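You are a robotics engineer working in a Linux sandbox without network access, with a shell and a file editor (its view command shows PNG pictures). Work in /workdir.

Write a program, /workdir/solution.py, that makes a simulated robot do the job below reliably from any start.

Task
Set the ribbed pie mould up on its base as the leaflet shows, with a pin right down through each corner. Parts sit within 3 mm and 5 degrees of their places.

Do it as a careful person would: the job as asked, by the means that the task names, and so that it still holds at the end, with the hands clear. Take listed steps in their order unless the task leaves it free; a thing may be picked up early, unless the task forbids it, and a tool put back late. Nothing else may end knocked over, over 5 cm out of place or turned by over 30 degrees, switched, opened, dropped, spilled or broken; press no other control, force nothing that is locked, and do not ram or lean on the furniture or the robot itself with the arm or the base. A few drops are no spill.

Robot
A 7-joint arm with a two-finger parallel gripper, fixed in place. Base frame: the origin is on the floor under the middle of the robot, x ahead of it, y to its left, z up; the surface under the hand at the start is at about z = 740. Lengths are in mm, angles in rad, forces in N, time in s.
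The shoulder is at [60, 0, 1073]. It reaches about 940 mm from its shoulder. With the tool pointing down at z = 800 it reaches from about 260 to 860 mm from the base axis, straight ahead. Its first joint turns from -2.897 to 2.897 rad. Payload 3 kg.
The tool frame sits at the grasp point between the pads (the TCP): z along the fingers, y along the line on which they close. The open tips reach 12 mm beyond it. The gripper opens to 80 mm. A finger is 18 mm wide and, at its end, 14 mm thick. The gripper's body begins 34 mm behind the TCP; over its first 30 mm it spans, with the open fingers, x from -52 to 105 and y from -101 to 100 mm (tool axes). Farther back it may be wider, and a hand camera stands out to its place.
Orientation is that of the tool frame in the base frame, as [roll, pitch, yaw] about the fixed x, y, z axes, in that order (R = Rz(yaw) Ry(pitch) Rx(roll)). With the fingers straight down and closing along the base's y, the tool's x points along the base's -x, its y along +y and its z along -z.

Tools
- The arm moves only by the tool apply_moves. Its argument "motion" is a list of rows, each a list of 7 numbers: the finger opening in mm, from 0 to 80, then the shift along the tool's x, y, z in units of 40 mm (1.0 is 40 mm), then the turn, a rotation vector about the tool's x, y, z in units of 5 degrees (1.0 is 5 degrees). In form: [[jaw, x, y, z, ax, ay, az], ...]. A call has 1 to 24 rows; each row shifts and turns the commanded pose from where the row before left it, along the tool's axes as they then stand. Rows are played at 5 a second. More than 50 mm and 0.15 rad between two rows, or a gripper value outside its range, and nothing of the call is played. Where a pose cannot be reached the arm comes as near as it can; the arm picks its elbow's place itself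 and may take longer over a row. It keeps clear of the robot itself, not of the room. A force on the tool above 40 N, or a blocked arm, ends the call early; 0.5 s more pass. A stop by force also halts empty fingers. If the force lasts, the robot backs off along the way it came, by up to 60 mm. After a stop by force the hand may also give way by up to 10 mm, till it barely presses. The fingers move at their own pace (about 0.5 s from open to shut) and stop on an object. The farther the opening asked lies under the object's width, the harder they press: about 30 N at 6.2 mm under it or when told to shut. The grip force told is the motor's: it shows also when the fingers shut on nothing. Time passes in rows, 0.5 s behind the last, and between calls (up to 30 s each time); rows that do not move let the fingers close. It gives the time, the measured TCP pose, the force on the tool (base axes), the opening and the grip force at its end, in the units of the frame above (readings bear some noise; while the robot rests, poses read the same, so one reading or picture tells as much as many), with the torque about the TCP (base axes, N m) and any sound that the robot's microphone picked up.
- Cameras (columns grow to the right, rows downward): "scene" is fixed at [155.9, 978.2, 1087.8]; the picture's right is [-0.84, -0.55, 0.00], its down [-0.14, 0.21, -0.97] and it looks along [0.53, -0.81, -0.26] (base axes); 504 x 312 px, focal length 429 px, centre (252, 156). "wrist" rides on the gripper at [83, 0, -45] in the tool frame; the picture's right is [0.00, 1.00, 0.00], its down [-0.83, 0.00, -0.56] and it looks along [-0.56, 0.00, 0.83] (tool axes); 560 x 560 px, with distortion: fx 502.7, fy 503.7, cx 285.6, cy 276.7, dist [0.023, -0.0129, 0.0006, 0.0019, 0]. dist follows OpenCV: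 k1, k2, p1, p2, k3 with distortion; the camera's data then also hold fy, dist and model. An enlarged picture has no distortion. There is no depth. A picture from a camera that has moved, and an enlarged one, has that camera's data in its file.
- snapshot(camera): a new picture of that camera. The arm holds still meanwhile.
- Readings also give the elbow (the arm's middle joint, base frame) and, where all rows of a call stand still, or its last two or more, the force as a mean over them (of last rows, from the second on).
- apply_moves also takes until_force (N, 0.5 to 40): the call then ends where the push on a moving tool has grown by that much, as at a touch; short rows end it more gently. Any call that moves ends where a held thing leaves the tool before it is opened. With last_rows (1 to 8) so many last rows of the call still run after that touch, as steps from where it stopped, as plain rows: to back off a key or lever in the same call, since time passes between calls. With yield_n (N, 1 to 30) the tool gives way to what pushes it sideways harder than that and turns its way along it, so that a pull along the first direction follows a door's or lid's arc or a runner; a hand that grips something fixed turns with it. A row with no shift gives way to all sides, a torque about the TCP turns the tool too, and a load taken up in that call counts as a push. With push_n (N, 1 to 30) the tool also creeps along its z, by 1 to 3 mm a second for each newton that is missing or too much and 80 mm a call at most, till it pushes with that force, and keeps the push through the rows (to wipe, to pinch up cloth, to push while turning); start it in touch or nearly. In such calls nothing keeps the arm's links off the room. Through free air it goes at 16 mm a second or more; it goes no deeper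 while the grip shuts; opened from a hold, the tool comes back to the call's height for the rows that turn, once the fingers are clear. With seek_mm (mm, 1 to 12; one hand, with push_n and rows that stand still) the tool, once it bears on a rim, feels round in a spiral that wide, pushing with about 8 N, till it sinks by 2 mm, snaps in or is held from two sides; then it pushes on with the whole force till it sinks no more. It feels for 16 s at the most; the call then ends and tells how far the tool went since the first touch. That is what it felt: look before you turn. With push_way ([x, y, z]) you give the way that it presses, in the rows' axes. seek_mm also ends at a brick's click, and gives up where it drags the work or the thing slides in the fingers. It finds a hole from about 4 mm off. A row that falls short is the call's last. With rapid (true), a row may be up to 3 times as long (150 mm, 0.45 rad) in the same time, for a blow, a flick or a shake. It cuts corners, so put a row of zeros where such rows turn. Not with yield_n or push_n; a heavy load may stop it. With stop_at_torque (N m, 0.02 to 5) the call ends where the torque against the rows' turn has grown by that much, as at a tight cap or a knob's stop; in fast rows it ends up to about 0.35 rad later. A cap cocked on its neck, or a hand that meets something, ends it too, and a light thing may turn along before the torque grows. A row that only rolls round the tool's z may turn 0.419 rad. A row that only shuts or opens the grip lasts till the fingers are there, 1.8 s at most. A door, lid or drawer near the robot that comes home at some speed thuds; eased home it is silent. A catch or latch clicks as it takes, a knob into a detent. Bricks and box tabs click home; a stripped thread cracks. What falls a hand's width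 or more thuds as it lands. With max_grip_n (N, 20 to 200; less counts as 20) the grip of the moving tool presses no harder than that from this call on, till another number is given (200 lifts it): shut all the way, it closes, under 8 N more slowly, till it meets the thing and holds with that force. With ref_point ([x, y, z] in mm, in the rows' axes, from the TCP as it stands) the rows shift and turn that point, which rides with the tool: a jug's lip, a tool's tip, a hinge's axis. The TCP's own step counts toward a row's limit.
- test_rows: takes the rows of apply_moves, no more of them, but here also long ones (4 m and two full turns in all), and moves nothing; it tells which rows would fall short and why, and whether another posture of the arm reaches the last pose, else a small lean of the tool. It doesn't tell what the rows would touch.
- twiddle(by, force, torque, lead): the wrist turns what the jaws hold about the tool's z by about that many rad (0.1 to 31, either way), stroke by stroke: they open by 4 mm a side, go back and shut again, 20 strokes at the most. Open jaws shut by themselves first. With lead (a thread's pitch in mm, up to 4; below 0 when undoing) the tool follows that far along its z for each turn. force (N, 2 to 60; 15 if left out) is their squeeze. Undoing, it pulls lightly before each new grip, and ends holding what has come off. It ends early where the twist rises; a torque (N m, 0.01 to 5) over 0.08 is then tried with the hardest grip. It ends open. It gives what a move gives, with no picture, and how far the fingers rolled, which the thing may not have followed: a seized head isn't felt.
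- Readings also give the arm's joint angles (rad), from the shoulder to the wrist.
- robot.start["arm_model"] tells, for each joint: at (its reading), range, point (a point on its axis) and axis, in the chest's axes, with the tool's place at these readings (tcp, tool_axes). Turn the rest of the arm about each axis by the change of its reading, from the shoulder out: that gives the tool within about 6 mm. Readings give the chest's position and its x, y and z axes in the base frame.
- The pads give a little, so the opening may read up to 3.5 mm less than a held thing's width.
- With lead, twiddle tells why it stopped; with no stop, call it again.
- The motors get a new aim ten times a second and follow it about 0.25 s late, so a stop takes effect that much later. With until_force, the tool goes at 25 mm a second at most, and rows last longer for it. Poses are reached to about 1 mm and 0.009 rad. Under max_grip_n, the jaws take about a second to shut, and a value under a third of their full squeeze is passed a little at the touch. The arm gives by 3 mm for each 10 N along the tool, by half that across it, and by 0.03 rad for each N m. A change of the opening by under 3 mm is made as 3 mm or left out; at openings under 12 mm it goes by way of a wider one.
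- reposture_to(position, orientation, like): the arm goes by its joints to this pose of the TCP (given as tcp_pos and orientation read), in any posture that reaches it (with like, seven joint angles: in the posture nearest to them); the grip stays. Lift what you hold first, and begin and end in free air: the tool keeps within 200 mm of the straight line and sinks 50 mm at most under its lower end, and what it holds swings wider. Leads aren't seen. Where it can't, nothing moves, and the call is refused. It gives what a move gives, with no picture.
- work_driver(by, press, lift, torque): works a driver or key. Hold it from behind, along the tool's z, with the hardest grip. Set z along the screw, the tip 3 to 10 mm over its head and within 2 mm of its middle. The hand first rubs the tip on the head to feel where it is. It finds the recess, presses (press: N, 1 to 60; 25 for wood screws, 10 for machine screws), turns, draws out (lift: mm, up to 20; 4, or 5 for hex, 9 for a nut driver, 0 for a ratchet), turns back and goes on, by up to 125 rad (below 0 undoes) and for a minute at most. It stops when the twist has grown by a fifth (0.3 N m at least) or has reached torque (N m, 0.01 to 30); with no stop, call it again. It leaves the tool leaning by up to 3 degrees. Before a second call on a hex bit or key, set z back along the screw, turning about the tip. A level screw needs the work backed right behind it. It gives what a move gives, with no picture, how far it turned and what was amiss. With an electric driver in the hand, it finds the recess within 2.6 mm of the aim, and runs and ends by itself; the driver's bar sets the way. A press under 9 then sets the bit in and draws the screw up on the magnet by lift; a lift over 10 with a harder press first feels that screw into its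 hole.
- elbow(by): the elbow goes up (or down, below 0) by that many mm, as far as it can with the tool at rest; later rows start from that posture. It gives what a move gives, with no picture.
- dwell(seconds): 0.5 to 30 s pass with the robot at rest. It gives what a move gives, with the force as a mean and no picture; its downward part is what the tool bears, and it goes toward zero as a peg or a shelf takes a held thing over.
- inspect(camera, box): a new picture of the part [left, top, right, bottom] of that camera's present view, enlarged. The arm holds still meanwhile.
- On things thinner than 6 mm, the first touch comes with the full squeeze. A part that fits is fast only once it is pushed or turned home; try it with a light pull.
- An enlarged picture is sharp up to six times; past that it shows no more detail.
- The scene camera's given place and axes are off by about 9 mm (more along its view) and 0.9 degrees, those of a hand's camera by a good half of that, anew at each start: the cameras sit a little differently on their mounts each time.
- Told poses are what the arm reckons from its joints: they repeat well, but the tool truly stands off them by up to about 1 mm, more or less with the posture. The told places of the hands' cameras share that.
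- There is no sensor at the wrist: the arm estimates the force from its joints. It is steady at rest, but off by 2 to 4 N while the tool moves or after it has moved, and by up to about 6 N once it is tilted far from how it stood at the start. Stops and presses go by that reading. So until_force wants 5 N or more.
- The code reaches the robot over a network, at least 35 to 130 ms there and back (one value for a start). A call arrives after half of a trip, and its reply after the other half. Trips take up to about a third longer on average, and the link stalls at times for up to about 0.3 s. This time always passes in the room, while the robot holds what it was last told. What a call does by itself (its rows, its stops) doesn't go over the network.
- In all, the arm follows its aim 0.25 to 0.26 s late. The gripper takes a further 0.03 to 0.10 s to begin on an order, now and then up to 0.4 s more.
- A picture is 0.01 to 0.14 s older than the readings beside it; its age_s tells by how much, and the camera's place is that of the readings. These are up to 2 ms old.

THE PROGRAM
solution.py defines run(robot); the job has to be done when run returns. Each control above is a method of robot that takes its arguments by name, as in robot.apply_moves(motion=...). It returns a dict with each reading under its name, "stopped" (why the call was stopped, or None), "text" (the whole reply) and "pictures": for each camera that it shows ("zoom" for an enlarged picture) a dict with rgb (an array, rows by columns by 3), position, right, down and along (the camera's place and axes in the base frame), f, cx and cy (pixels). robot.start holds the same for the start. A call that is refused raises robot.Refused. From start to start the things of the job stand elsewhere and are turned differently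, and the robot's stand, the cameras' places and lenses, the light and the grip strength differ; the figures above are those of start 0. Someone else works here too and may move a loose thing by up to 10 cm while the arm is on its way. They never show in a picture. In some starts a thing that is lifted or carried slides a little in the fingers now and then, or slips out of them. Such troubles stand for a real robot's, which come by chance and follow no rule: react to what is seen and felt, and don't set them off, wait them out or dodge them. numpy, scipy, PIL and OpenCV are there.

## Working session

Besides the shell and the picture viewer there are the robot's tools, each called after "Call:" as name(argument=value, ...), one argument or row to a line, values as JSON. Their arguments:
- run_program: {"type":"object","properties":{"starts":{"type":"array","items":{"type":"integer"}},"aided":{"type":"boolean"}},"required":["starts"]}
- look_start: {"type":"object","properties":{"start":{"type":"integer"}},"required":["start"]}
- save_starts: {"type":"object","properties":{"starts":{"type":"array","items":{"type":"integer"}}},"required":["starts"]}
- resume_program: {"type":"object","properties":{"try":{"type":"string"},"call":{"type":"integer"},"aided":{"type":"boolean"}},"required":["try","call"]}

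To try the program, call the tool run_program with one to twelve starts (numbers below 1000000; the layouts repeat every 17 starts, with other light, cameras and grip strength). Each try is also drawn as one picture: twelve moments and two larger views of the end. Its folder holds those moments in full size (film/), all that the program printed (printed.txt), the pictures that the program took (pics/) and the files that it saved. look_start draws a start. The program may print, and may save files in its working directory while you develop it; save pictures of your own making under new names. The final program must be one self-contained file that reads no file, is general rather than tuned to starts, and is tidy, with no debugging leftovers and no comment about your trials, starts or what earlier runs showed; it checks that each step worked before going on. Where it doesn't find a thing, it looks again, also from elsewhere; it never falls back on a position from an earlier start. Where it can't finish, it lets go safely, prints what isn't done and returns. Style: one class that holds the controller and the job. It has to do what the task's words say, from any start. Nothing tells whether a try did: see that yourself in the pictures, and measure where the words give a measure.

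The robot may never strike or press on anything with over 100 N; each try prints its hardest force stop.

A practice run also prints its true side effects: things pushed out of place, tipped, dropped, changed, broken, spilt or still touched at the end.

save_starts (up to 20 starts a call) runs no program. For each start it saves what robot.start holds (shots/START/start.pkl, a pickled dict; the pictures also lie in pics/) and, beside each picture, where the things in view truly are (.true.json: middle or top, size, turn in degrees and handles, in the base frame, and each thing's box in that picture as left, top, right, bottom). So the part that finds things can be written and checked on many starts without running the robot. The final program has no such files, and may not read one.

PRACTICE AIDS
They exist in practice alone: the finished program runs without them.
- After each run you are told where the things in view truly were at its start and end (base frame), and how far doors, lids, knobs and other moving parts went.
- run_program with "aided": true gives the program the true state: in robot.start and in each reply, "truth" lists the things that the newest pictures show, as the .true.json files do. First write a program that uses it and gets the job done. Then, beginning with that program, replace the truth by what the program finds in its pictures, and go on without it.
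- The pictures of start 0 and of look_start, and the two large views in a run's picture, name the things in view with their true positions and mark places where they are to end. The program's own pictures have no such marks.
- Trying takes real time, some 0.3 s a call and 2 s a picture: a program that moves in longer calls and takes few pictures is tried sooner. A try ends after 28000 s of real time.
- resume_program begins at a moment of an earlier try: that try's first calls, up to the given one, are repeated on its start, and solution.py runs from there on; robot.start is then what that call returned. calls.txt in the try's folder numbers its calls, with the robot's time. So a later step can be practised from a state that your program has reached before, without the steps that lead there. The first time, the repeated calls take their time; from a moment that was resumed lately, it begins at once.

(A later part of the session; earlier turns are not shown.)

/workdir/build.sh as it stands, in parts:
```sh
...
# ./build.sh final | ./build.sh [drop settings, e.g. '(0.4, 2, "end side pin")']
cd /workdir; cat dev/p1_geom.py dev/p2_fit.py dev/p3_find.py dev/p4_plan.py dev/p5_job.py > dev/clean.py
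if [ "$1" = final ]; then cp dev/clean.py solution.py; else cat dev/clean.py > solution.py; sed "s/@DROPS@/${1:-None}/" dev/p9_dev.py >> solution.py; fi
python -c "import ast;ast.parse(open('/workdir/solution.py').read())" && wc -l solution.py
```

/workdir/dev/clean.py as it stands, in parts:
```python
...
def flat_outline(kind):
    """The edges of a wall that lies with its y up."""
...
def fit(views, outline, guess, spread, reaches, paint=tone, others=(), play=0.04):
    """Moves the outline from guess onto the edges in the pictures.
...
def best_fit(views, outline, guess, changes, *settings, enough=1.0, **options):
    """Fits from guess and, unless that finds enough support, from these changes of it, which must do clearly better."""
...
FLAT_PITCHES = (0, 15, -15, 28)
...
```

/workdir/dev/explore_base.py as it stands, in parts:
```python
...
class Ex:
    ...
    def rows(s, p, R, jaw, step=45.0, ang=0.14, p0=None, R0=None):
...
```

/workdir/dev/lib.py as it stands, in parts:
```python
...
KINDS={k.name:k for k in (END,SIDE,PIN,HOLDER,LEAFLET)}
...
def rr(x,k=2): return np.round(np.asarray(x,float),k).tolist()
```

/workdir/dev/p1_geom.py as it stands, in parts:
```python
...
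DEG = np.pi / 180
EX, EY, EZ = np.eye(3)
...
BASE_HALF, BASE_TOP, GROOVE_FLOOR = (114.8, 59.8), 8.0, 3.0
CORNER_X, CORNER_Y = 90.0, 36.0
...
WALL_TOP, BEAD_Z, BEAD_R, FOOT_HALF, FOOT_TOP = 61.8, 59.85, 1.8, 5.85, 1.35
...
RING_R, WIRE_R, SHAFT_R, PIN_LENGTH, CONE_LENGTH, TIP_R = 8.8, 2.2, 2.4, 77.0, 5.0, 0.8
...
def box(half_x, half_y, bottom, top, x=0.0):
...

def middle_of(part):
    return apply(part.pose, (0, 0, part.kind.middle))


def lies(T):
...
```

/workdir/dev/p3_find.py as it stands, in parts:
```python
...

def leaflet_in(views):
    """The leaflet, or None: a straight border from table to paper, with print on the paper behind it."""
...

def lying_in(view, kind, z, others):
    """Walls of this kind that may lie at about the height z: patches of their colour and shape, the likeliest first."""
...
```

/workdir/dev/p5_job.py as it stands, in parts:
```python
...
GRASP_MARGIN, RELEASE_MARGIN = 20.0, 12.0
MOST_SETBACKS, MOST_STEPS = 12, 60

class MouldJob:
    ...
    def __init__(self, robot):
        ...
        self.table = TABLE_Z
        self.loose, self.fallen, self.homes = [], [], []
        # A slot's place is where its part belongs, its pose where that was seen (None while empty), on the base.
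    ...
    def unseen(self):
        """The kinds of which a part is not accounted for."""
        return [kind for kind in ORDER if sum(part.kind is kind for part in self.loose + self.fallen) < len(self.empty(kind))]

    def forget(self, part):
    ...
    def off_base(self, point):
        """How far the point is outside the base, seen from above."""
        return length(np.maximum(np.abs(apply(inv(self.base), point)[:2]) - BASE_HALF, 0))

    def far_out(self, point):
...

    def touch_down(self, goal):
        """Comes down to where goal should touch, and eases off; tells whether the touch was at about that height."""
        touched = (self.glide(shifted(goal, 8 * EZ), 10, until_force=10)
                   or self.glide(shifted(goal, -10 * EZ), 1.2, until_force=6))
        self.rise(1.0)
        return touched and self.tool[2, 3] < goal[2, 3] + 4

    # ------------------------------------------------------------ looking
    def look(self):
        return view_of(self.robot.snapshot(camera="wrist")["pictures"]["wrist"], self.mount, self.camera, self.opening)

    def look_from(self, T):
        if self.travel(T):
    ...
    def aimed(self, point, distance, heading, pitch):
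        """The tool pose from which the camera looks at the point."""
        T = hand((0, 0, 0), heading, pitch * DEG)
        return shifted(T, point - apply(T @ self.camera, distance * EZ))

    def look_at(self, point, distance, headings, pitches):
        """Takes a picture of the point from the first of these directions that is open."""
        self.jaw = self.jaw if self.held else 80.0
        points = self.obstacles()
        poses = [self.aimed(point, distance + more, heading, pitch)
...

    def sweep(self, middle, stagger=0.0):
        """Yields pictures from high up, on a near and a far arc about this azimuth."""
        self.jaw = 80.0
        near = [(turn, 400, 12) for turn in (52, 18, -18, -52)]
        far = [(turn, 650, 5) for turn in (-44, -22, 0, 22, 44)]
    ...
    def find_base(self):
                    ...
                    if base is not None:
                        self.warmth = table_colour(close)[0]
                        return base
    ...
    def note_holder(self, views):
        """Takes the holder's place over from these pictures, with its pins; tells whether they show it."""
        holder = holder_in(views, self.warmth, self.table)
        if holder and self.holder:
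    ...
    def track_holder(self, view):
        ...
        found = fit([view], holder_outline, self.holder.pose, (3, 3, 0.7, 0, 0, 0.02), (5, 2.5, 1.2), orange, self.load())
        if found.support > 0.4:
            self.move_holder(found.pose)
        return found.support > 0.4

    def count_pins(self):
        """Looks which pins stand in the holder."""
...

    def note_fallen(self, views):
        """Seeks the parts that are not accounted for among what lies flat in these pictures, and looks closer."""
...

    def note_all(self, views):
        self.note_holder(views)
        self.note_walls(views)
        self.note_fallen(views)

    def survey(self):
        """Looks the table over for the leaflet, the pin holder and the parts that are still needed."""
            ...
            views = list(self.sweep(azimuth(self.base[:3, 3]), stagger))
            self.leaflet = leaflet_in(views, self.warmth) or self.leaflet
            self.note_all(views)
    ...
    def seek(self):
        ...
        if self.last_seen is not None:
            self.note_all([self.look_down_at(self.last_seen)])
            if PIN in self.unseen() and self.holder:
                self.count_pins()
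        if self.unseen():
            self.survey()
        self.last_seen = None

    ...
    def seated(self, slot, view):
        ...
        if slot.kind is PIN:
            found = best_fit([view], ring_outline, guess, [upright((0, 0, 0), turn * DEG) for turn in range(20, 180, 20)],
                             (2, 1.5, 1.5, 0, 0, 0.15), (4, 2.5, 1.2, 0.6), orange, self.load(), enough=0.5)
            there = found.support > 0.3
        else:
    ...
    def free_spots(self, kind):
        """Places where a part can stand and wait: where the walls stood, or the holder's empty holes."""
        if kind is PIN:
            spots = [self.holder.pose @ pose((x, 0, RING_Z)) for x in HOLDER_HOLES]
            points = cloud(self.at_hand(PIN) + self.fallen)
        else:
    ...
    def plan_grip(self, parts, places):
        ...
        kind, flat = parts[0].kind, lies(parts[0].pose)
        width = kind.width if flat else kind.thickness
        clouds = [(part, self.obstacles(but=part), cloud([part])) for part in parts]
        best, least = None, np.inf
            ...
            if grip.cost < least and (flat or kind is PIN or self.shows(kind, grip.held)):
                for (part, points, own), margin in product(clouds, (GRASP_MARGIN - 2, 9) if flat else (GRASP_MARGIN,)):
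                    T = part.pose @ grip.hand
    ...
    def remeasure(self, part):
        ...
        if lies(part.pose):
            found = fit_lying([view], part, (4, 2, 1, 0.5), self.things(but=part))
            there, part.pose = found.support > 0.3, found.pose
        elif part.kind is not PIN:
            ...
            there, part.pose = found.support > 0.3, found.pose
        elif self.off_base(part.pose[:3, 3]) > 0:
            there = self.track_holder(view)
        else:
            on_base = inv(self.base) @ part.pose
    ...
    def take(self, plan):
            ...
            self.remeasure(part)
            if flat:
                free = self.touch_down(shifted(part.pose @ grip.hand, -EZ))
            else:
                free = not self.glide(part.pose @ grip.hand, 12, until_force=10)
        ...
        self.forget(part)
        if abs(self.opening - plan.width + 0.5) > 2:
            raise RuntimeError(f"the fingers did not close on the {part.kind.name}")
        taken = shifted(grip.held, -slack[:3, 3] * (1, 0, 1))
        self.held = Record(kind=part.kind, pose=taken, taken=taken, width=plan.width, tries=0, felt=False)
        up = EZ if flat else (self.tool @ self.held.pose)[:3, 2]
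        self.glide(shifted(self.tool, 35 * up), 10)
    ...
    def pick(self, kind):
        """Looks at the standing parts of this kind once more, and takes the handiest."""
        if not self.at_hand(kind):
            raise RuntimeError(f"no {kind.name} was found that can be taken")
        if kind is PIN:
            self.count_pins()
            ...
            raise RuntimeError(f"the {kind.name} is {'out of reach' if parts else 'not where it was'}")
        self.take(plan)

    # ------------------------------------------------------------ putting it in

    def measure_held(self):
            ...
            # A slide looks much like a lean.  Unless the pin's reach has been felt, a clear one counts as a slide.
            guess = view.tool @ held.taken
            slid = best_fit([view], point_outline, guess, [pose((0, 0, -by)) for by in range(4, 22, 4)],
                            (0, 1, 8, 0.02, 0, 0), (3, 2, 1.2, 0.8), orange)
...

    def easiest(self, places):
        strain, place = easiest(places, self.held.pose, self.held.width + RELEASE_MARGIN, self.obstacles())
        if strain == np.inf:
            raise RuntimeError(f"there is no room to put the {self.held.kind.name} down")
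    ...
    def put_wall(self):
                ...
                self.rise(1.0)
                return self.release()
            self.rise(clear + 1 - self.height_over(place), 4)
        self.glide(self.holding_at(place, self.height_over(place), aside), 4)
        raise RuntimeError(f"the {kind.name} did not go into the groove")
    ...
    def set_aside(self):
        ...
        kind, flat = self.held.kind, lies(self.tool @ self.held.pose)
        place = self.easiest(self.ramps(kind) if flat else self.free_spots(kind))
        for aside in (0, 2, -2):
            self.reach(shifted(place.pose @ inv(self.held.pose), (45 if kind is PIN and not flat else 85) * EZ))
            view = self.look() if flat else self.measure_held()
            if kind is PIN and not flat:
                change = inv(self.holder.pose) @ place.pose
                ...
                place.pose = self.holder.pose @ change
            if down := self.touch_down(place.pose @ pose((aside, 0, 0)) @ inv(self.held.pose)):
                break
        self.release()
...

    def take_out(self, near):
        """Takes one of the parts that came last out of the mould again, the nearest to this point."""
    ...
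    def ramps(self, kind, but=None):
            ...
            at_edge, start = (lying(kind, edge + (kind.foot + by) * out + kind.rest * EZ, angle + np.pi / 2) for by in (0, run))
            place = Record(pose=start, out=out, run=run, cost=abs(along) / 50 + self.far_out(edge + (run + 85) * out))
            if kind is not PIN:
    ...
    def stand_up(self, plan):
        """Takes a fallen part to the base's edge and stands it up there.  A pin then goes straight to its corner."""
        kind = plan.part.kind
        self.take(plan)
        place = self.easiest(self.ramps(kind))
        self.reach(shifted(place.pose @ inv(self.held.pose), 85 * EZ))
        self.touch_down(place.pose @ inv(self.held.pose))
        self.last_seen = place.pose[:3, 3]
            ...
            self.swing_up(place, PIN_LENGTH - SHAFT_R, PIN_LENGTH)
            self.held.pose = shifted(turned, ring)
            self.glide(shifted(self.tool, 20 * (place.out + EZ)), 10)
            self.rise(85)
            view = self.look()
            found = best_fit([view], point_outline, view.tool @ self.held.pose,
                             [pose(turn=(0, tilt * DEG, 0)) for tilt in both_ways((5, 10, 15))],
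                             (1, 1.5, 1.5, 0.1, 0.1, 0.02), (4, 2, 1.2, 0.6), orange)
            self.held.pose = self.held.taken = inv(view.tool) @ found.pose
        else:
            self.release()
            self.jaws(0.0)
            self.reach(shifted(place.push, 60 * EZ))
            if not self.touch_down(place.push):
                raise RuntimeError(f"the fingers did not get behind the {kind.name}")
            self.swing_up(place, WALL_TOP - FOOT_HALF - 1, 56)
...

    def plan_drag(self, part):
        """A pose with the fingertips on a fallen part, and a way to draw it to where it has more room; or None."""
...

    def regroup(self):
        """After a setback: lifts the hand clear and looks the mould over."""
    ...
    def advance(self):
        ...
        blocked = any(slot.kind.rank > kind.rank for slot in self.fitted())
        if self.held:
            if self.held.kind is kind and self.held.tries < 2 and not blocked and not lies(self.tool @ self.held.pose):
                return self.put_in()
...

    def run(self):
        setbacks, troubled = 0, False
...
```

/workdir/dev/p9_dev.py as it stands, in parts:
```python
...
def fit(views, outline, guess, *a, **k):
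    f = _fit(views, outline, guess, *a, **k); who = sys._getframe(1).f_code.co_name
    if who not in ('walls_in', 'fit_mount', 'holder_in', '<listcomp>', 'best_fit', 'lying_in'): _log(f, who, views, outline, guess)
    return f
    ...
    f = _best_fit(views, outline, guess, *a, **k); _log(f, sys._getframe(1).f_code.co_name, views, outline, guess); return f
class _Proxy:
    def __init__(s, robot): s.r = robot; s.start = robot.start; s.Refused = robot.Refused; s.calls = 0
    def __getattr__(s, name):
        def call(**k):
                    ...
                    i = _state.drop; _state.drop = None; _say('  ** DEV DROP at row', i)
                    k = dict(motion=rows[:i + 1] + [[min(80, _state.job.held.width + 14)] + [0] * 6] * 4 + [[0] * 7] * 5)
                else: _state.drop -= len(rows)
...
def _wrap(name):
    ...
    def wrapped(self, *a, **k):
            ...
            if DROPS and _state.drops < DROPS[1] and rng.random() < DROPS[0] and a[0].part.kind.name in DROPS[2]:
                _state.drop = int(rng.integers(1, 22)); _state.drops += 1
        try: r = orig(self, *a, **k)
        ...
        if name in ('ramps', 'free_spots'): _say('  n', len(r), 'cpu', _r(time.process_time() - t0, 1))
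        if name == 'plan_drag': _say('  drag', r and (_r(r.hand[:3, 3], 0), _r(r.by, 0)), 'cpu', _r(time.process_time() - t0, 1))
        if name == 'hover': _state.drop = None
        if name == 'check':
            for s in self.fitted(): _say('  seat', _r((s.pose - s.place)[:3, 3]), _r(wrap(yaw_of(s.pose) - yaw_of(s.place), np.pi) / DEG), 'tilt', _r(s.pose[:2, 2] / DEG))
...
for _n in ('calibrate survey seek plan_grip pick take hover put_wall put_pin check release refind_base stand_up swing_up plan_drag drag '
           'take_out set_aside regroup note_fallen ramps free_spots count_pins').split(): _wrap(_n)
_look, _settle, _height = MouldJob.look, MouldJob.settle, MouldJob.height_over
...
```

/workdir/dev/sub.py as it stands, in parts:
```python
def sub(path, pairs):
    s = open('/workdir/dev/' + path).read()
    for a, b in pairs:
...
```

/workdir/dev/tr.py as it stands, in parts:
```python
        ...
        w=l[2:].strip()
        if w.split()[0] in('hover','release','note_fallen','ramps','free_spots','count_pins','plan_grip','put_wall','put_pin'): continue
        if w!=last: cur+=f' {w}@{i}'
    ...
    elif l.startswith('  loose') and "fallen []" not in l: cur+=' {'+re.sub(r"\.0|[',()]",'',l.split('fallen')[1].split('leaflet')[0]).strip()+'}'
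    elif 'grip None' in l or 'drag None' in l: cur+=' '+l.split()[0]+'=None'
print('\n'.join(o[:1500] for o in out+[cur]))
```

```bash
cd /workdir/dev && sed -i -E "s/np.uint8\(brass\(view\)\[..., 0\] > [0-9.]+\)/np.uint8(brass(view)[..., 0] > 0.36)/" p3_find.py && cat > /tmp/e7.py <<'E'
exec(open('/workdir/dev/sub.py').read())
def between(path, a, b, new):
    s=open('/workdir/dev/'+path).read(); i=s.index(a); j=s.index(b,i)
    open('/workdir/dev/'+path,'w').write(s[:i]+new+s[j:])
open('/workdir/dev/sub.py','a').write('''def between(path, a, b, new):
    s=open('/workdir/dev/'+path).read(); assert s.count(a)==1,(a,s.count(a)); i=s.index(a); j=s.index(b,i)
    open('/workdir/dev/'+path,'w').write(s[:i]+new+s[j:])
''')
sub('p1_geom.py', [('''def middle_of(part):''','''def spun(T, width):
    """A pin's pose in the tool frame, turned about its shaft so that the ring lies between jaws of this width."""
    return T @ upright((0, 0, 0), np.arctan2(T[1, 1], T[1, 0]) - (width < RING_R + WIRE_R) * np.pi / 2)


def beside(T, half, point):
    """How far the point is outside the rectangle with these half sides round T, seen from above."""
    return length(np.maximum(np.abs(apply(inv(T), point)[:2]) - half, 0))


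def middle_of(part):''')])
sub('p3_find.py', [('''def lying_in(view, kind, z, others):''','''def fit_lying(views, kind, guess, reaches, others):
    """Measures a part that lies about flat.  One picture can't tell its height and tilt, so these then stay."""
    deep = len(views) > 1
    outline, paint = (pin_outline, brass) if kind is PIN else (flat_outline(kind), tone)
    return fit(views, outline, guess, (5, 4 * deep, 5, 0.15 * deep, 0.1, 0.06 * deep), reaches, paint, others)


def lying_in(view, kind, z, others):''')])
P='p5_job.py'
sub(P, [
('MOST_SETBACKS, MOST_STEPS = 12, 60','MOST_SETBACKS, MOST_STEPS = 16, 90'),
('self.loose, self.fallen, self.homes = [], [], []','self.loose, self.fallen, self.homes, self.tried = [], [], [], []'),
('''        return [kind for kind in ORDER if sum(part.kind is kind for part in self.loose + self.fallen) < len(self.empty(kind))]
''','''        parts = self.loose + self.fallen + self.load()
        return [kind for kind in ORDER if sum(part.kind is kind for part in parts) < len(self.empty(kind))]
'''),
('''        """How far the point is outside the base, seen from above."""
        return length(np.maximum(np.abs(apply(inv(self.base), point)[:2]) - BASE_HALF, 0))
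''','''        return beside(self.base, BASE_HALF, point)
'''),
('''        return view_of(self.robot.snapshot(camera="wrist")["pictures"]["wrist"], self.mount, self.camera, self.opening)
''','''        picture = self.robot.snapshot(camera="wrist")["pictures"]["wrist"]
        return view_of(picture, self.mount, self.camera, self.opening, self.warmth)
'''),
('''    def sweep(self, middle''','''    def look_round(self, point):
        """Takes three pictures of the point's surroundings, from unlike directions that hide little of them."""
        self.jaw = self.jaw if self.held else 80.0
        points, near = self.obstacles(), point + np.array(list(product(range(-40, 41, 10), range(-40, 41, 10), [0])))
        poses = [self.aimed(point, 280, azimuth(point) + turn * DEG, pitch)
                 for turn in range(-105, 196, 25) for pitch in (24, 10, -4)]
        eyes = np.array([(T @ self.camera)[:3, 3] for T in poses])
        costs = np.array([strain(T, self.jaw, points, 30) + 15 * behind_things(self.things(), Record(pose=pose(eye)), near).mean()
                          for T, eye in zip(poses, eyes)])
        chosen = []
        for _ in range(3):
            chosen.append(poses[costs.argmin()])
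            costs += 10 * np.maximum(0, 1 - length(eyes - eyes[costs.argmin()]) / 200) ** 2
        return [self.look_from(T) for T in sorted(chosen, key=lambda T: polar(T)[3])]

    def sweep(self, middle'''),
('table_colour(close)[0]','table_warmth(close)'),
('holder_in(views, self.warmth, self.table)','holder_in(views, self.table)'),
('leaflet_in(views, self.warmth)','leaflet_in(views)'),
('''            found = best_fit([view], ring_outline, guess, [upright((0, 0, 0), turn * DEG) for turn in range(20, 180, 20)],
                             (2, 1.5, 1.5, 0, 0, 0.15), (4, 2.5, 1.2, 0.6), orange, self.load(), enough=0.5)
''','''            found = ring_at(view, guess, (2, 1.5, 1.5, 0, 0, 0.15), self.load())
'''),
('''            self.note_all([self.look_down_at(self.last_seen)])
            if PIN in self.unseen() and self.holder:
                self.count_pins()
''','''            if PIN in self.unseen() and self.holder:
                self.count_pins()
            if self.unseen():
                self.note_all([self.look_down_at(self.last_seen)])
'''),
('''        self.note_walls(views)
        self.note_fallen(views)
''','''        self.note_walls(views)
        for kind in self.unseen():
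            self.note_fallen_pins(views) if kind is PIN else self.note_fallen_walls(views, kind)
'''),
])
between(P,'    def note_fallen(self, views):','    def note_all','''    def note_fallen_pins(self, views):
        """Looks closer at the brass in these pictures that is no known pin."""
        others, visited = self.things() + self.load(), []
        spots = [patch for view in views for patch in patches(view, stray_brass(view, others), self.table + 10, 70, 1)]
        for patch in sorted(spots, key=lambda patch: -patch.area):
            spot = patch.pose[:3, 3] + 10 * EZ
            if PIN in self.unseen() and len(visited) < 3 and all(length(spot - other) > 60 for other in visited):
                visited.append(spot)
                found = fallen_pin(self.look_round(spot), self.table, self.things() + self.load())
                if found and found.support > 0.3:
                    # The jaws are to close level, whichever way the ring has rolled.
                    T = along_axis(found.pose[:3, 3], found.pose[:3, 2])
                    self.fallen.append(Record(kind=PIN, pose=T if lies(T) else T @ upright((0, 0, 0), np.pi / 2),
                                              on_edge=abs(found.pose[2, 1]) < 0.6))

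    def note_fallen_walls(self, views, kind):
        """Looks closer at what may be a wall of this kind that lies flat in these pictures."""
        guesses = [(fit_lying([view], kind, guess.pose, (6, 3, 1.5, 1), self.things()), guess) for view in views
                   for guess in lying_in(view, kind, self.table, self.things())]
        for rough, part in sorted(guesses, key=lambda pair: -pair[0].support * pair[1].likeness)[:3]:
            if rough.support > 0.3 and kind in self.unseen() and all(
                    length(middle_of(part) - middle_of(other)) > 15 for other in self.fallen):
                found = fit_lying(self.look_round(middle_of(part)), kind, rough.pose, (8, 4, 2, 1, 0.6), self.things())
                if found.support > 0.45:
                    self.fallen.append(Record(kind=kind, pose=found.pose))

''')
sub(P, [
('''        width = kind.width if flat else kind.thickness
''','''        width = kind.width if any(part is parts[0] for part in self.fallen) else kind.thickness
'''),
('''(GRASP_MARGIN - 2, 9) if flat else (GRASP_MARGIN,)):''','''(GRASP_MARGIN - 2, 9) if width > 10 else (GRASP_MARGIN,)):'''),
('''            found = fit_lying([view], part, (4, 2, 1, 0.5), self.things(but=part))
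''','''            found = fit_lying([view], part.kind, part.pose, (4, 2, 1, 0.5), self.things(but=part))
'''),
('''        elif self.off_base(part.pose[:3, 3]) > 0:
            there = self.track_holder(view)
''','''        elif self.off_base(part.pose[:3, 3]) > 10:
            there = self.track_holder(view)
'''),
('''            if flat:
                free = self.touch_down(shifted(part.pose @ grip.hand, -EZ))
''','''            if flat:
                free = self.touch_down(shifted(part.pose @ grip.hand, -EZ), 3) < 4
'''),
('''    def touch_down(self, goal):
        """Comes down to where goal should touch, and eases off; tells whether the touch was at about that height."""
        touched = (self.glide(shifted(goal, 8 * EZ), 10, until_force=10)
                   or self.glide(shifted(goal, -10 * EZ), 1.2, until_force=6))
        self.rise(1.0)
        return touched and self.tool[2, 3] < goal[2, 3] + 4
''','''    def touch_down(self, goal, beyond=10.0):
        """Comes down till it touches, at most so far beyond goal, and eases off; tells how high above goal it ends."""
        if (self.glide(shifted(goal, 8 * EZ), 10, until_force=10)
                or self.glide(shifted(goal, -beyond * EZ), 1.2, until_force=6)):
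            self.rise(1.0)
        return self.tool[2, 3] - goal[2, 3]
'''),
('''        if abs(self.opening - plan.width + 0.5) > 2:
            raise RuntimeError(f"the fingers did not close on the {part.kind.name}")
        taken = shifted(grip.held, -slack[:3, 3] * (1, 0, 1))
        self.held = Record(kind=part.kind, pose=taken, taken=taken, width=plan.width, tries=0, felt=False)
''','''        if not (part.kind.thickness if part.kind is PIN else plan.width) - 2.5 < self.opening < plan.width + 1.5:
            raise RuntimeError(f"the fingers did not close on the {part.kind.name}")
        taken = shifted(grip.held, -slack[:3, 3] * (1, 0, 1))
        if part.kind is PIN and not flat:
            taken = spun(taken, self.opening)
        self.held = Record(kind=part.kind, pose=taken, taken=taken, width=self.opening + 0.5, tries=0, felt=False)
'''),
('''            guess = view.tool @ held.taken
''','''            guess = view.tool @ spun(held.taken, 0)
'''),
('''        if found.support > 0.4:
            held.pose = inv(view.tool) @ found.pose
        return view
''','''        if found.support > 0.4:
            held.pose = inv(view.tool) @ found.pose
            held.pose = spun(held.pose, held.width) if held.kind is PIN else held.pose
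        return view
'''),
('''            if down := self.touch_down(place.pose @ pose((aside, 0, 0)) @ inv(self.held.pose)):
''','''            if down := self.touch_down(place.pose @ pose((aside, 0, 0)) @ inv(self.held.pose)) < 4:
'''),
('''        self.take(plan)
        self.set_aside()

    def ramps''','''        self.take(plan)

    def ramps'''),
('''            place = Record(pose=start, out=out, run=run,''','''            if kind is PIN:
                start = start @ pose((0, 0, -PIN_LENGTH), (-5 * DEG, 0, 0)) @ pose((0, 0, PIN_LENGTH))
            place = Record(pose=start, out=out, run=run,'''),
('''            if not self.touch_down(place.push):
''','''            if self.touch_down(place.push) > 4:
'''),
('''        kind = plan.part.kind
        self.take(plan)
        place =''','''        kind = plan.part.kind
        self.take(plan)
        if not lies(plan.part.pose):
            return
        place ='''),
])
between(P,'''            self.held.pose = shifted(turned, ring)''','''        else:
            self.release()
            self.jaws(0.0)''','''            self.held.pose = shifted(turned, ring)
            self.glide(shifted(self.tool, 30 * place.out + 8 * EZ), 10)
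            view = self.look()
            tilts = [pose(turn=(tilt * DEG, 0, 0)) for tilt in both_ways(range(4, 25, 4))]
            found = best_fit([view], point_outline, view.tool @ self.held.pose, tilts,
                             (1, 1.5, 1.5, 0.1, 0.1, 0.02), (4, 2, 1.2, 0.6), orange, enough=0.7)
            if found.support < 0.45:
                self.release()
                raise RuntimeError("the pin did not stand up")
            self.held.pose = self.held.taken = spun(inv(view.tool) @ found.pose, self.held.width)
            self.rise(95)
''')
between(P,'    def plan_drag(self, part):','    def regroup','''    def plan_lift(self, part):
        return self.plan_grip([part], self.ramps(part.kind, but=part) if lies(part.pose) else self.open_slots(part.kind))

    def best_stroke(self, part, strokes, shape):
        """The stroke that leaves a fallen part easiest to grip, among those on which the shape stays clear; or None.

        A stroke has the shape's pose at its start, its way (by), and the pose in which it should leave the part (end).
        """
        points, best, least = self.obstacles(but=part), None, np.inf
        slabs = {"base": (self.base, BASE_HALF), "pin holder": (self.holder and self.holder.pose, HOLDER_HALF)}
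        for stroke in strokes:
            spot, goal = apply(stroke.pose, (0, 0, part.kind.middle)), apply(stroke.end, (0, 0, part.kind.middle))
            cost = self.far_out(goal) + length(stroke.by) / 100 - min(120, length(points - goal).min()) / 15
            cost += min(12, min(grip.cost + strain(stroke.end @ grip.hand, part.kind.width + GRASP_MARGIN, points)
                                for grip in flat_grips(part.kind) if grip.cost < 2))
            if cost < least:
                fence = cloud([thing for thing in self.things(but=part) + [Record(kind=BASE, pose=self.base)]
                               if thing.kind.name not in slabs or beside(*slabs[thing.kind.name], spot) > 0])
                fence = fence[fence[:, 2] < self.table + 70] * (1, 1, 0) + spot[2] * EZ
                touches = [(gaps(shifted(stroke.pose, s * stroke.by), shape, fence) == 0).sum() for s in np.linspace(0, 1, 16)]
                if max(touches) == touches[0] and touches[-1] == 0:
                    best, least = stroke, cost
        return best and Record(part=part, **vars(best))

    def flat_on_table(self, part, by, foot):
        """The pose of a fallen part, moved so and laid on the table with its foot in this direction."""
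        return lying(part.kind, np.r_[(middle_of(part) + by)[:2], self.table + part.kind.rest],
                     np.arctan2(foot[1], foot[0]) - np.pi / 2)

    def plan_hook(self, part):
        """A way to draw a fallen pin clear with the point of another one in its ring."""
        ways = [far * level(turn * DEG) for turn in range(0, 360, 15) for far in (50, 90, 130)] * (not part.on_edge)
        return self.best_stroke(part, [Record(pose=upright(part.pose[:3, 3], 0), by=by, end=self.flat_on_table(part, by, -by))
                                       for by in ways], [box(9, 9, -1, 1)])

    def plan_rake(self, part):
        """A way to sweep a fallen pin's shaft aside with the point of another one, so that it comes to lie flat."""
        strokes = []
        for down, way in product((30, 60), (1, -1)):
            across = way * unit(np.cross(EZ, part.pose[:3, 2]))
            start = apply(part.pose, (0, 0, -down)) - 9 * across
            start[2] = self.table + WIRE_R + BASE_TOP * (self.off_base(start) < 3)
            strokes += [Record(pose=upright(start, 0), by=far * across,
                               end=self.flat_on_table(part, far * across, -part.pose[:3, 2])) for far in (30, 60)]
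        return self.best_stroke(part, strokes, [box(5.5, 5.5, -1, 1)])

    def hook(self, plan):
        """Takes a standing pin and makes the stroke with its point."""
        if not self.held:
            self.pick(PIN) if self.at_hand(PIN) else self.take_out(middle_of(plan.part))
        point = plan.pose[:3, 3] - WIRE_R * EZ
        leans = [np.zeros(3)] + [12 * DEG * level(turn * DEG) for turn in range(0, 360, 45)]
        places = [Record(pose=pose(point, lean) @ upright(PIN_LENGTH * EZ, turn * DEG), cost=5 * length(lean))
                  for lean in leans for turn in range(0, 360, 30)]
        points = self.obstacles(but=plan.part)
        for place in places:
            place.cost += strain(shifted(place.pose, plan.by) @ inv(self.held.pose), self.held.width, points)
        place = self.easiest(places, plan.part)
        self.reach(shifted(place.pose, 105 * EZ) @ inv(self.held.pose))
        self.measure_held()
        self.touch_down(place.pose @ inv(self.held.pose))
        self.forget(plan.part)
        self.glide(shifted(self.tool, plan.by), 5, until_force=8)
        self.last_seen = self.last_seen + plan.by
        self.rise(105)

    def plan_drag(self, part):
        """A way to draw a fallen wall clear with the fingertips on it."""
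        ways = [far * level(turn * DEG) for turn in range(0, 360, 20) for far in (50, 100)]
        foot = -part.pose[:3, 2]
        start = shifted(self.flat_on_table(part, 0, foot), (middle_of(part)[2] - self.table - part.kind.rest) * EZ)
        plan = self.best_stroke(part, [Record(pose=start, by=by, end=self.flat_on_table(part, by, foot)) for by in ways],
                                [box(part.kind.span + 4, 1, 2, WALL_TOP - 2)])
        if plan:
            points = cloud(self.things(but=part))
            poses = [on_tips(middle_of(part) + 2 * EZ, turn * DEG, pitch) for turn in range(0, 360, 30) for pitch in FLAT_PITCHES]
            cost, plan.hand = min(((sum(strain(shifted(T, by), 0, points) for by in (0 * EZ, 60 * EZ, plan.by)), T)
                                   for T in poses), key=lambda option: option[0])
            return plan if cost < np.inf else None

    def drag(self, plan):
        self.jaws(0.0)
        self.reach(shifted(plan.hand, 90 * EZ))
        self.forget(plan.part)
        if self.touch_down(plan.hand) < 6:
            self.play([self.tool] * 3 + straight(self.tool, shifted(self.tool, plan.by), 5), push_n=6,
                      push_way=(-self.tool[2, :3]).tolist())
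            self.last_seen = self.last_seen + plan.by
        self.rise(90)

    def rescue(self, part):
        """Takes the next step with a fallen part; tells whether there was one.  No way is tried thrice at one spot."""
        spot = middle_of(part)
        if part.kind is PIN and (self.empty(END) or self.empty(SIDE)) and self.off_base(spot) > 30:
            return False
        ways = [(self.plan_lift, self.stand_up)]
        ways += [(self.plan_hook, self.hook), (self.plan_rake, self.hook)] if part.kind is PIN else [(self.plan_drag, self.drag)]
        for plan_it, do_it in ways:
            if sum(way == plan_it and length(at - spot) < 20 for way, at in self.tried) < 2 and (plan := plan_it(part)):
                if self.held and do_it != self.hook:
                    return False
                self.tried.append((plan_it, spot))
                do_it(plan)
                return True
        if self.fitted() and self.off_base(spot) < 60:
            if not self.held:
                self.take_out(spot)
            self.set_aside()
            return True
        return False

''')
sub(P, [
('''    def easiest(self, places):
        strain, place = easiest(places, self.held.pose, self.held.width + RELEASE_MARGIN, self.obstacles())
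''','''    def easiest(self, places, but=None):
        strain, place = easiest(places, self.held.pose, self.held.width + RELEASE_MARGIN, self.obstacles(but))
'''),
])
between(P,'''        if self.held:
            if self.held.kind is kind and''','    def run(self):','''        if self.unseen() and (self.last_seen is not None or not self.held and not self.at_hand(kind)):
            self.seek()
        ready = self.held and self.held.tries < 2 and not lies(self.tool @ self.held.pose)
        if self.held and not (ready and self.held.kind is PIN):
            return self.put_in() if ready and self.held.kind is kind and not blocked else self.set_aside()
        if blocked and not self.held:
            self.take_out(apply(self.base, self.empty(kind)[0].place[:3, 3]))
        elif not any(self.rescue(part) for part in self.fallen if part.kind is PIN or not self.held):
            if not self.held:
                self.pick(kind)
            else:
                self.put_in() if kind is PIN else self.set_aside()

''')
E
python /tmp/e7.py && sed -n '/def advance/,$p' p5_job.py
```

```text
    def advance(self):
        """Takes the next step toward the finished mould."""
        if self.base is None:
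            self.calibrate()
        kind = next(kind for kind in ORDER if self.empty(kind))
        blocked = any(slot.kind.rank > kind.rank for slot in self.fitted())
        if self.unseen() and (self.last_seen is not None or not self.held and not self.at_hand(kind)):
            self.seek()
        ready = self.held and self.held.tries < 2 and not lies(self.tool @ self.held.pose)
        if self.held and not (ready and self.held.kind is PIN):
            return self.put_in() if ready and self.held.kind is kind and not blocked else self.set_aside()
        if blocked and not self.held:
            self.take_out(apply(self.base, self.empty(kind)[0].place[:3, 3]))
        elif not any(self.rescue(part) for part in self.fallen if part.kind is PIN or not self.held):
            if not self.held:
                self.pick(kind)
            else:
                self.put_in() if kind is PIN else self.set_aside()

    def run(self):
        setbacks, troubled = 0, False
        for _ in range(MOST_STEPS):
            try:
                if troubled:
                    troubled = False
                    self.regroup()
                if setbacks >= MOST_SETBACKS and self.held:
                    self.set_aside()
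                if setbacks >= MOST_SETBACKS or len(self.fitted()) == len(self.slots):
                    break
                self.advance()
            except (RuntimeError, self.robot.Refused) as trouble:
                print(f"Setback: {trouble}.")
                setbacks, troubled = setbacks + 1, True
        left = [f"{len(self.empty(kind))} {kind.name}(s)" for kind in ORDER if self.empty(kind)]
        print(f"Not done: {', '.join(left)} not in place." if left else "The mould is set up.")


def run(robot):
    MouldJob(robot).run()
```

```bash
cd /workdir/dev && cat > /tmp/e8.py <<'E'
exec(open('/workdir/dev/sub.py').read())
P='p5_job.py'
between(P,'''        if self.unseen() and (self.last_seen is not None or not self.held and''','\n\ndef run(robot)','''        if self.unseen() and (self.last_seen is not None or not (self.held or self.at_hand(kind))):
            self.seek()
        if self.held:
            sound = self.held.tries < 2 and not lies(self.tool @ self.held.pose)
            if sound and self.held.kind is PIN and any(self.rescue(part) for part in self.fallen if part.kind is PIN):
                return
            if sound and self.held.kind is kind and not blocked:
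                self.put_in()
            else:
                self.set_aside()
        elif blocked:
            self.take_out(apply(self.base, self.empty(kind)[0].place[:3, 3]))
        elif not any(self.rescue(part) for part in self.fallen):
            self.pick(kind)

    def run(self):
        setbacks, troubled = 0, False
        for _ in range(MOST_STEPS):
            try:
                if troubled:
                    troubled = False
                    self.regroup()
                if setbacks >= MOST_SETBACKS or len(self.fitted()) == len(self.slots):
                    break
                self.advance()
            except (RuntimeError, self.robot.Refused) as trouble:
                print(f"Setback: {trouble}.")
                setbacks, troubled = setbacks + 1, True
        for way in (self.set_aside, self.let_go, self.release):
            with suppress(RuntimeError, self.robot.Refused):
                if self.held:
                    way()
        left = [f"{len(self.empty(kind))} {kind.name}(s)" for kind in ORDER if self.empty(kind)]
        print(f"Not done: {', '.join(left)} not in place." if left else "The mould is set up.")
''')
sub(P, [
('''        return shifted(T, point - apply(T @ self.camera, distance * EZ))
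''','''        return shifted(T, point - apply(T @ self.camera, distance * (EZ - 0.2 * bool(self.held) * EY)))
'''),
('''        """The tool pose from which the camera looks at the point."""''','''        """The tool pose from which the camera looks at the point, over the top of what is held."""'''),
('''        """Takes a picture of the point from the first of these directions that is open."""
        self.jaw = self.jaw if self.held else 80.0
''','''        """Takes a picture of the point from the first of these directions that is open."""
        self.open_view()
'''),
('''hide little of them."""
        self.jaw = self.jaw if self.held else 80.0
''','''hide little of them."""
        self.open_view()
'''),
('''about this azimuth."""
        self.jaw = 80.0
''','''about this azimuth."""
        self.open_view()
'''),
('''    def look_from(self, T):''','''    def open_view(self):
        """Has empty fingers open wide on the next move."""
        if not self.held:
            self.jaw = 80.0

    def look_from(self, T):'''),
('''width=self.opening + 0.5, tries=0, felt=False)
''','''width=self.opening + 0.5, tries=0, felt=False)
        self.last_seen = None
'''),
('''        if not self.at_hand(kind):
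            raise RuntimeError(f"no {kind.name} was found''','''        if not self.at_hand(kind):
            self.fallen, self.tried = [], []
            raise RuntimeError(f"no {kind.name} was found'''),
('''        place = self.easiest(self.ramps(kind) if flat else self.free_spots(kind))
        for aside in''','''        try:
            place = self.easiest(self.ramps(kind) if flat else self.free_spots(kind))
        except RuntimeError:
            return self.let_go()
        for aside in'''),
('''    def take_out(self, near):''','''    def let_go(self):
        """Lowers the held part, however it hangs, onto a free bit of the table and opens the hand."""
        points = self.obstacles()
        spots = [self.base[:3, 3] + far * level(turn * DEG) for far in (160, 230) for turn in range(0, 360, 20)]
        spot = min(spots, key=lambda spot: strain(hand(spot + 30 * EZ, azimuth(spot)), 40, points) + self.far_out(spot)
                   - min(140, length(points - spot).min()) / 15)
        self.reach(hand(spot + 170 * EZ, azimuth(spot)))
        self.rise(-170, 4, until_force=8)
        self.release()
        self.last_seen = spot

    def take_out(self, near):'''),
])
sub('p9_dev.py', [
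('''k = dict(motion=rows[:i + 1] + [[min(80, _state.job.held.width + 14)] + [0] * 6] * 4 + [[0] * 7] * 5)''',
 '''w = min(80, _state.job.held.width + 14); more = (rows + [[0] * 7] * 3)[i:i + 3]
                    if i: getattr(s.r, name)(motion=rows[:i - 5]) if i > 16 else None
                    k = dict(motion=(rows[i - 5:i] if i > 16 else rows[:i]) + [[w] + r[1:] for r in more] + [[0] * 7] * 5)'''),
("_state.drop = int(rng.integers(1, 22))","_state.drop = int(rng.integers(3, 20))"),
("        if name == 'hover': _state.drop = None\n","        if name in ('release', 'swing_up'): _state.drop = None\n"),
("'take_out set_aside regroup note_fallen ramps","'take_out set_aside regroup note_fallen_pins note_fallen_walls plan_hook plan_rake hook let_go look_round ramps"),
("        if name == 'plan_drag': _say('  drag', r and (_r(r.hand[:3, 3], 0), _r(r.by, 0))","        if name in ('plan_drag', 'plan_hook', 'plan_rake'): _say(' ', name[5:], r and (_r(r.pose[:3, 3], 0), _r(r.by, 0))"),
("'best_fit', 'lying_in')","'best_fit', 'lying_in', 'fallen_pin')"),
("class _Proxy:","""_fallen_pin = fallen_pin
def fallen_pin(views, z, others):
    f = _fallen_pin(views, z, others)
    if f:
        for v in views: _log(_fit([v], pin_outline, f.pose, (0.01,) * 3 + (0, 0, 0), (0.8,), brass, others), 'fallen_pin', [v], pin_outline, f.pose)
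    _say('  PIN', f and ('centre', _r(apply(f.pose, (0, 0, -33)), 1), 'tilt', _r(np.arccos(f.pose[2, 2]) / DEG, 0), 'roll', _r(np.arcsin(f.pose[2, 0]) / DEG, 0), 'sup', _r(f.support)))
    return f
class _Proxy:"""),
])
sub('tr.py', [("'note_fallen',","'note_fallen_pins','note_fallen_walls','look_round','plan_hook','plan_rake','plan_drag',"),("'grip None' in l or 'drag None' in l","re.match(r'  (grip|drag|hook|rake|PIN) None',l)")])
E
python /tmp/e8.py && cd .. && ./build.sh '(0.55, 2, "pin")' && python dev/names.py; cat > dev/t16.py <<'E'
# offline: what rescue would do for the recorded landings
from t12 import *
exec(open('/workdir/dev/p5_job.py').read())
known={}
for run,n,x,vs,V in cases():
    for v in vs: v.warmth=table_warmth(V[2])
    v=vs[0]
    J=MouldJob.__new__(MouldJob); J.base=v.base; J.table=v.base[2,3]; J.held=None; J.fallen=[]; J.tried=[]
    J.slots=[Record(kind=kind, place=upright(at, yaw), pose=None) for kind, at, yaw in ([(END, (x_, 0, GROOVE_FLOOR), np.pi / 2) for x_ in (-CORNER_X, CORNER_X)]+ [(SIDE, (0, y, GROOVE_FLOOR), 0) for y in (-CORNER_Y, CORNER_Y)]+ [(PIN, (x_, y, GROOVE_FLOOR + PIN_LENGTH), 0) for x_ in (-CORNER_X, CORNER_X) for y in (-CORNER_Y, CORNER_Y)])]
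    for s,p in zip(J.slots,v.slots): s.pose=p
    th=[Record(kind=KINDS[k],pose=T) for k,T in v.things]
    J.holder=[t for t in th if t.kind is HOLDER][0]; J.leaflet=([t for t in th if t.kind is LEAFLET]+[None])[0]; J.loose=[t for t in th if t.kind is PIN]
    J.homes=[T for u in V.values() for k,T in u.things if k in('end','side')] or [J.base]
    W=_W(run) if False else None
    oth=J.things()+known.setdefault(run,[])
    if x['tilt']<5:
        known[run].append(Record(kind=PIN,pose=upright(np.array(x['centre'])+33*EZ,x['yaw']*DEG))); continue
    f=fallen_pin(vs,J.table,oth); known[run].append(Record(kind=PIN,pose=f.pose))
    T=along_axis(f.pose[:3,3],f.pose[:3,2]); part=Record(kind=PIN,pose=T if lies(T) else T@upright((0,0,0),np.pi/2),on_edge=abs(f.pose[2,1])<0.6); J.fallen=[part]
    t=time.time(); a=J.plan_lift(part); t1=time.time(); b=J.plan_hook(part); t2=time.time(); c=J.plan_rake(part)
    after=None
    if b: J.fallen=[Record(kind=PIN,pose=b.end)]; after=J.plan_lift(J.fallen[0]) is not None
    print(run[9:],n,'ring',rr(apply(inv(J.base),T[:3,3]),0),'tilt',x['tilt'],'lift',a and rr(a.grip.cost,1),'hook',b and rr(length(b.by),0),after,'rake',c and rr(length(c.by),0),rr([t1-t,t2-t1],1))
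E
cd dev && python t16.py
```

```text
1999 solution.py
undefined []
unused ['_', '__init__']
self undefined set() unused {'__init__', 'run'}
long lines [649, 997]
17 61 ring [-9.0, 68.0, 6.0] tilt 87 lift None hook 90.0 True rake 60.0 [0.1, 0.7]
17 70 ring [-175.0, 52.0, 2.0] tilt 90 lift None hook 130.0 True rake 30.0 [0.1, 0.6]
17 79 ring [-126.0, 73.0, 6.0] tilt 77 lift None hook None None rake 60.0 [0.1, 0.0]
19 52 ring [-108.0, 55.0, 20.0] tilt 77 lift None hook None None rake 60.0 [0.1, 0.0]
19 61 ring [-148.0, 167.0, 3.0] tilt 90 lift None hook 130.0 True rake 30.0 [0.1, 0.5]
19 70 ring [-43.0, 89.0, 2.0] tilt 90 lift None hook 130.0 True rake 30.0 [0.1, 0.6]
19 79 ring [-21.0, 84.0, 4.0] tilt 99 lift None hook 130.0 True rake 60.0 [0.1, 0.6]
21 53 ring [139.0, -248.0, 3.0] tilt 90 lift None hook 130.0 False rake 30.0 [0.1, 0.6]
21 62 ring [-57.0, -77.0, 3.0] tilt 90 lift None hook 90.0 True rake 60.0 [0.1, 0.7]
21 71 ring [94.0, -56.0, 12.0] tilt 83 lift None hook 50.0 True rake 60.0 [0.1, 0.6]
23 87 ring [-134.0, 70.0, 3.0] tilt 90 lift None hook 50.0 True rake 30.0 [0.1, 0.6]
23 96 ring [74.0, -90.0, 4.0] tilt 97 lift None hook 90.0 True rake 60.0 [0.1, 0.6]
23 105 ring [66.0, 43.0, 21.0] tilt 82 lift None hook 90.0 True rake 30.0 [0.1, 0.7]
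23 114 ring [67.0, -99.0, 2.0] tilt 90 lift None hook 90.0 True rake 60.0 [0.0, 0.5]
30 53 ring [-39.0, 185.0, 3.0] tilt 90 lift None hook 50.0 True rake 30.0 [0.1, 0.6]
30 62 ring [-105.0, 20.0, 8.0] tilt 90 lift None hook 90.0 False rake 60.0 [0.0, 0.5]
30 71 ring [-167.0, 28.0, 3.0] tilt 90 lift None hook 50.0 False rake 30.0 [0.1, 0.4]
30 80 ring [92.0, 103.0, 3.0] tilt 90 lift None hook 130.0 True rake 60.0 [0.1, 0.6]
31 58 ring [-163.0, -169.0, 1.0] tilt 90 lift None hook 130.0 True rake 30.0 [0.1, 0.6]
31 67 ring [151.0, -88.0, 2.0] tilt 90 lift None hook 130.0 True rake 60.0 [0.1, 0.6]
31 76 ring [37.0, -76.0, 2.0] tilt 90 lift None hook 130.0 True rake 60.0 [0.1, 0.6]
34 52 ring [-157.0, 230.0, 3.0] tilt 90 lift None hook 90.0 True rake 60.0 [0.1, 0.7]
34 61 ring [-14.0, 73.0, 4.0] tilt 90 lift None hook 90.0 True rake 60.0 [0.1, 0.7]
34 70 ring [-68.0, 81.0, 3.0] tilt 90 lift None hook 90.0 True rake 60.0 [0.1, 0.7]
35 52 ring [-49.0, -76.0, 2.0] tilt 90 lift None hook 90.0 True rake 60.0 [0.0, 0.6]
35 70 ring [105.0, -162.0, 1.0] tilt 90 lift None hook 130.0 True rake 60.0 [0.0, 0.5]
36 52 ring [-138.0, 227.0, 3.0] tilt 90 lift None hook 50.0 True rake 30.0 [0.1, 0.6]
36 61 ring [86.0, -34.0, 76.0] tilt 30 lift 1.2 hook None None rake 30.0 [3.3, 0.0]
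36 70 ring [-33.0, 119.0, 12.0] tilt 125 lift None hook None None rake 60.0 [0.1, 0.0]
36 79 ring [168.0, 26.0, 4.0] tilt 97 lift 3.5 hook 130.0 True rake 60.0 [0.2, 0.7]
38 64 ring [171.0, -245.0, 3.0] tilt 90 lift None hook 130.0 False rake 30.0 [0.1, 0.6]
38 73 ring [-85.0, -86.0, 2.0] tilt 90 lift None hook 90.0 True rake 60.0 [0.1, 0.6]
38 87 ring [-73.0, -49.0, 71.0] tilt 24 lift None hook None None rake 60.0 [1.7, 0.0]
```

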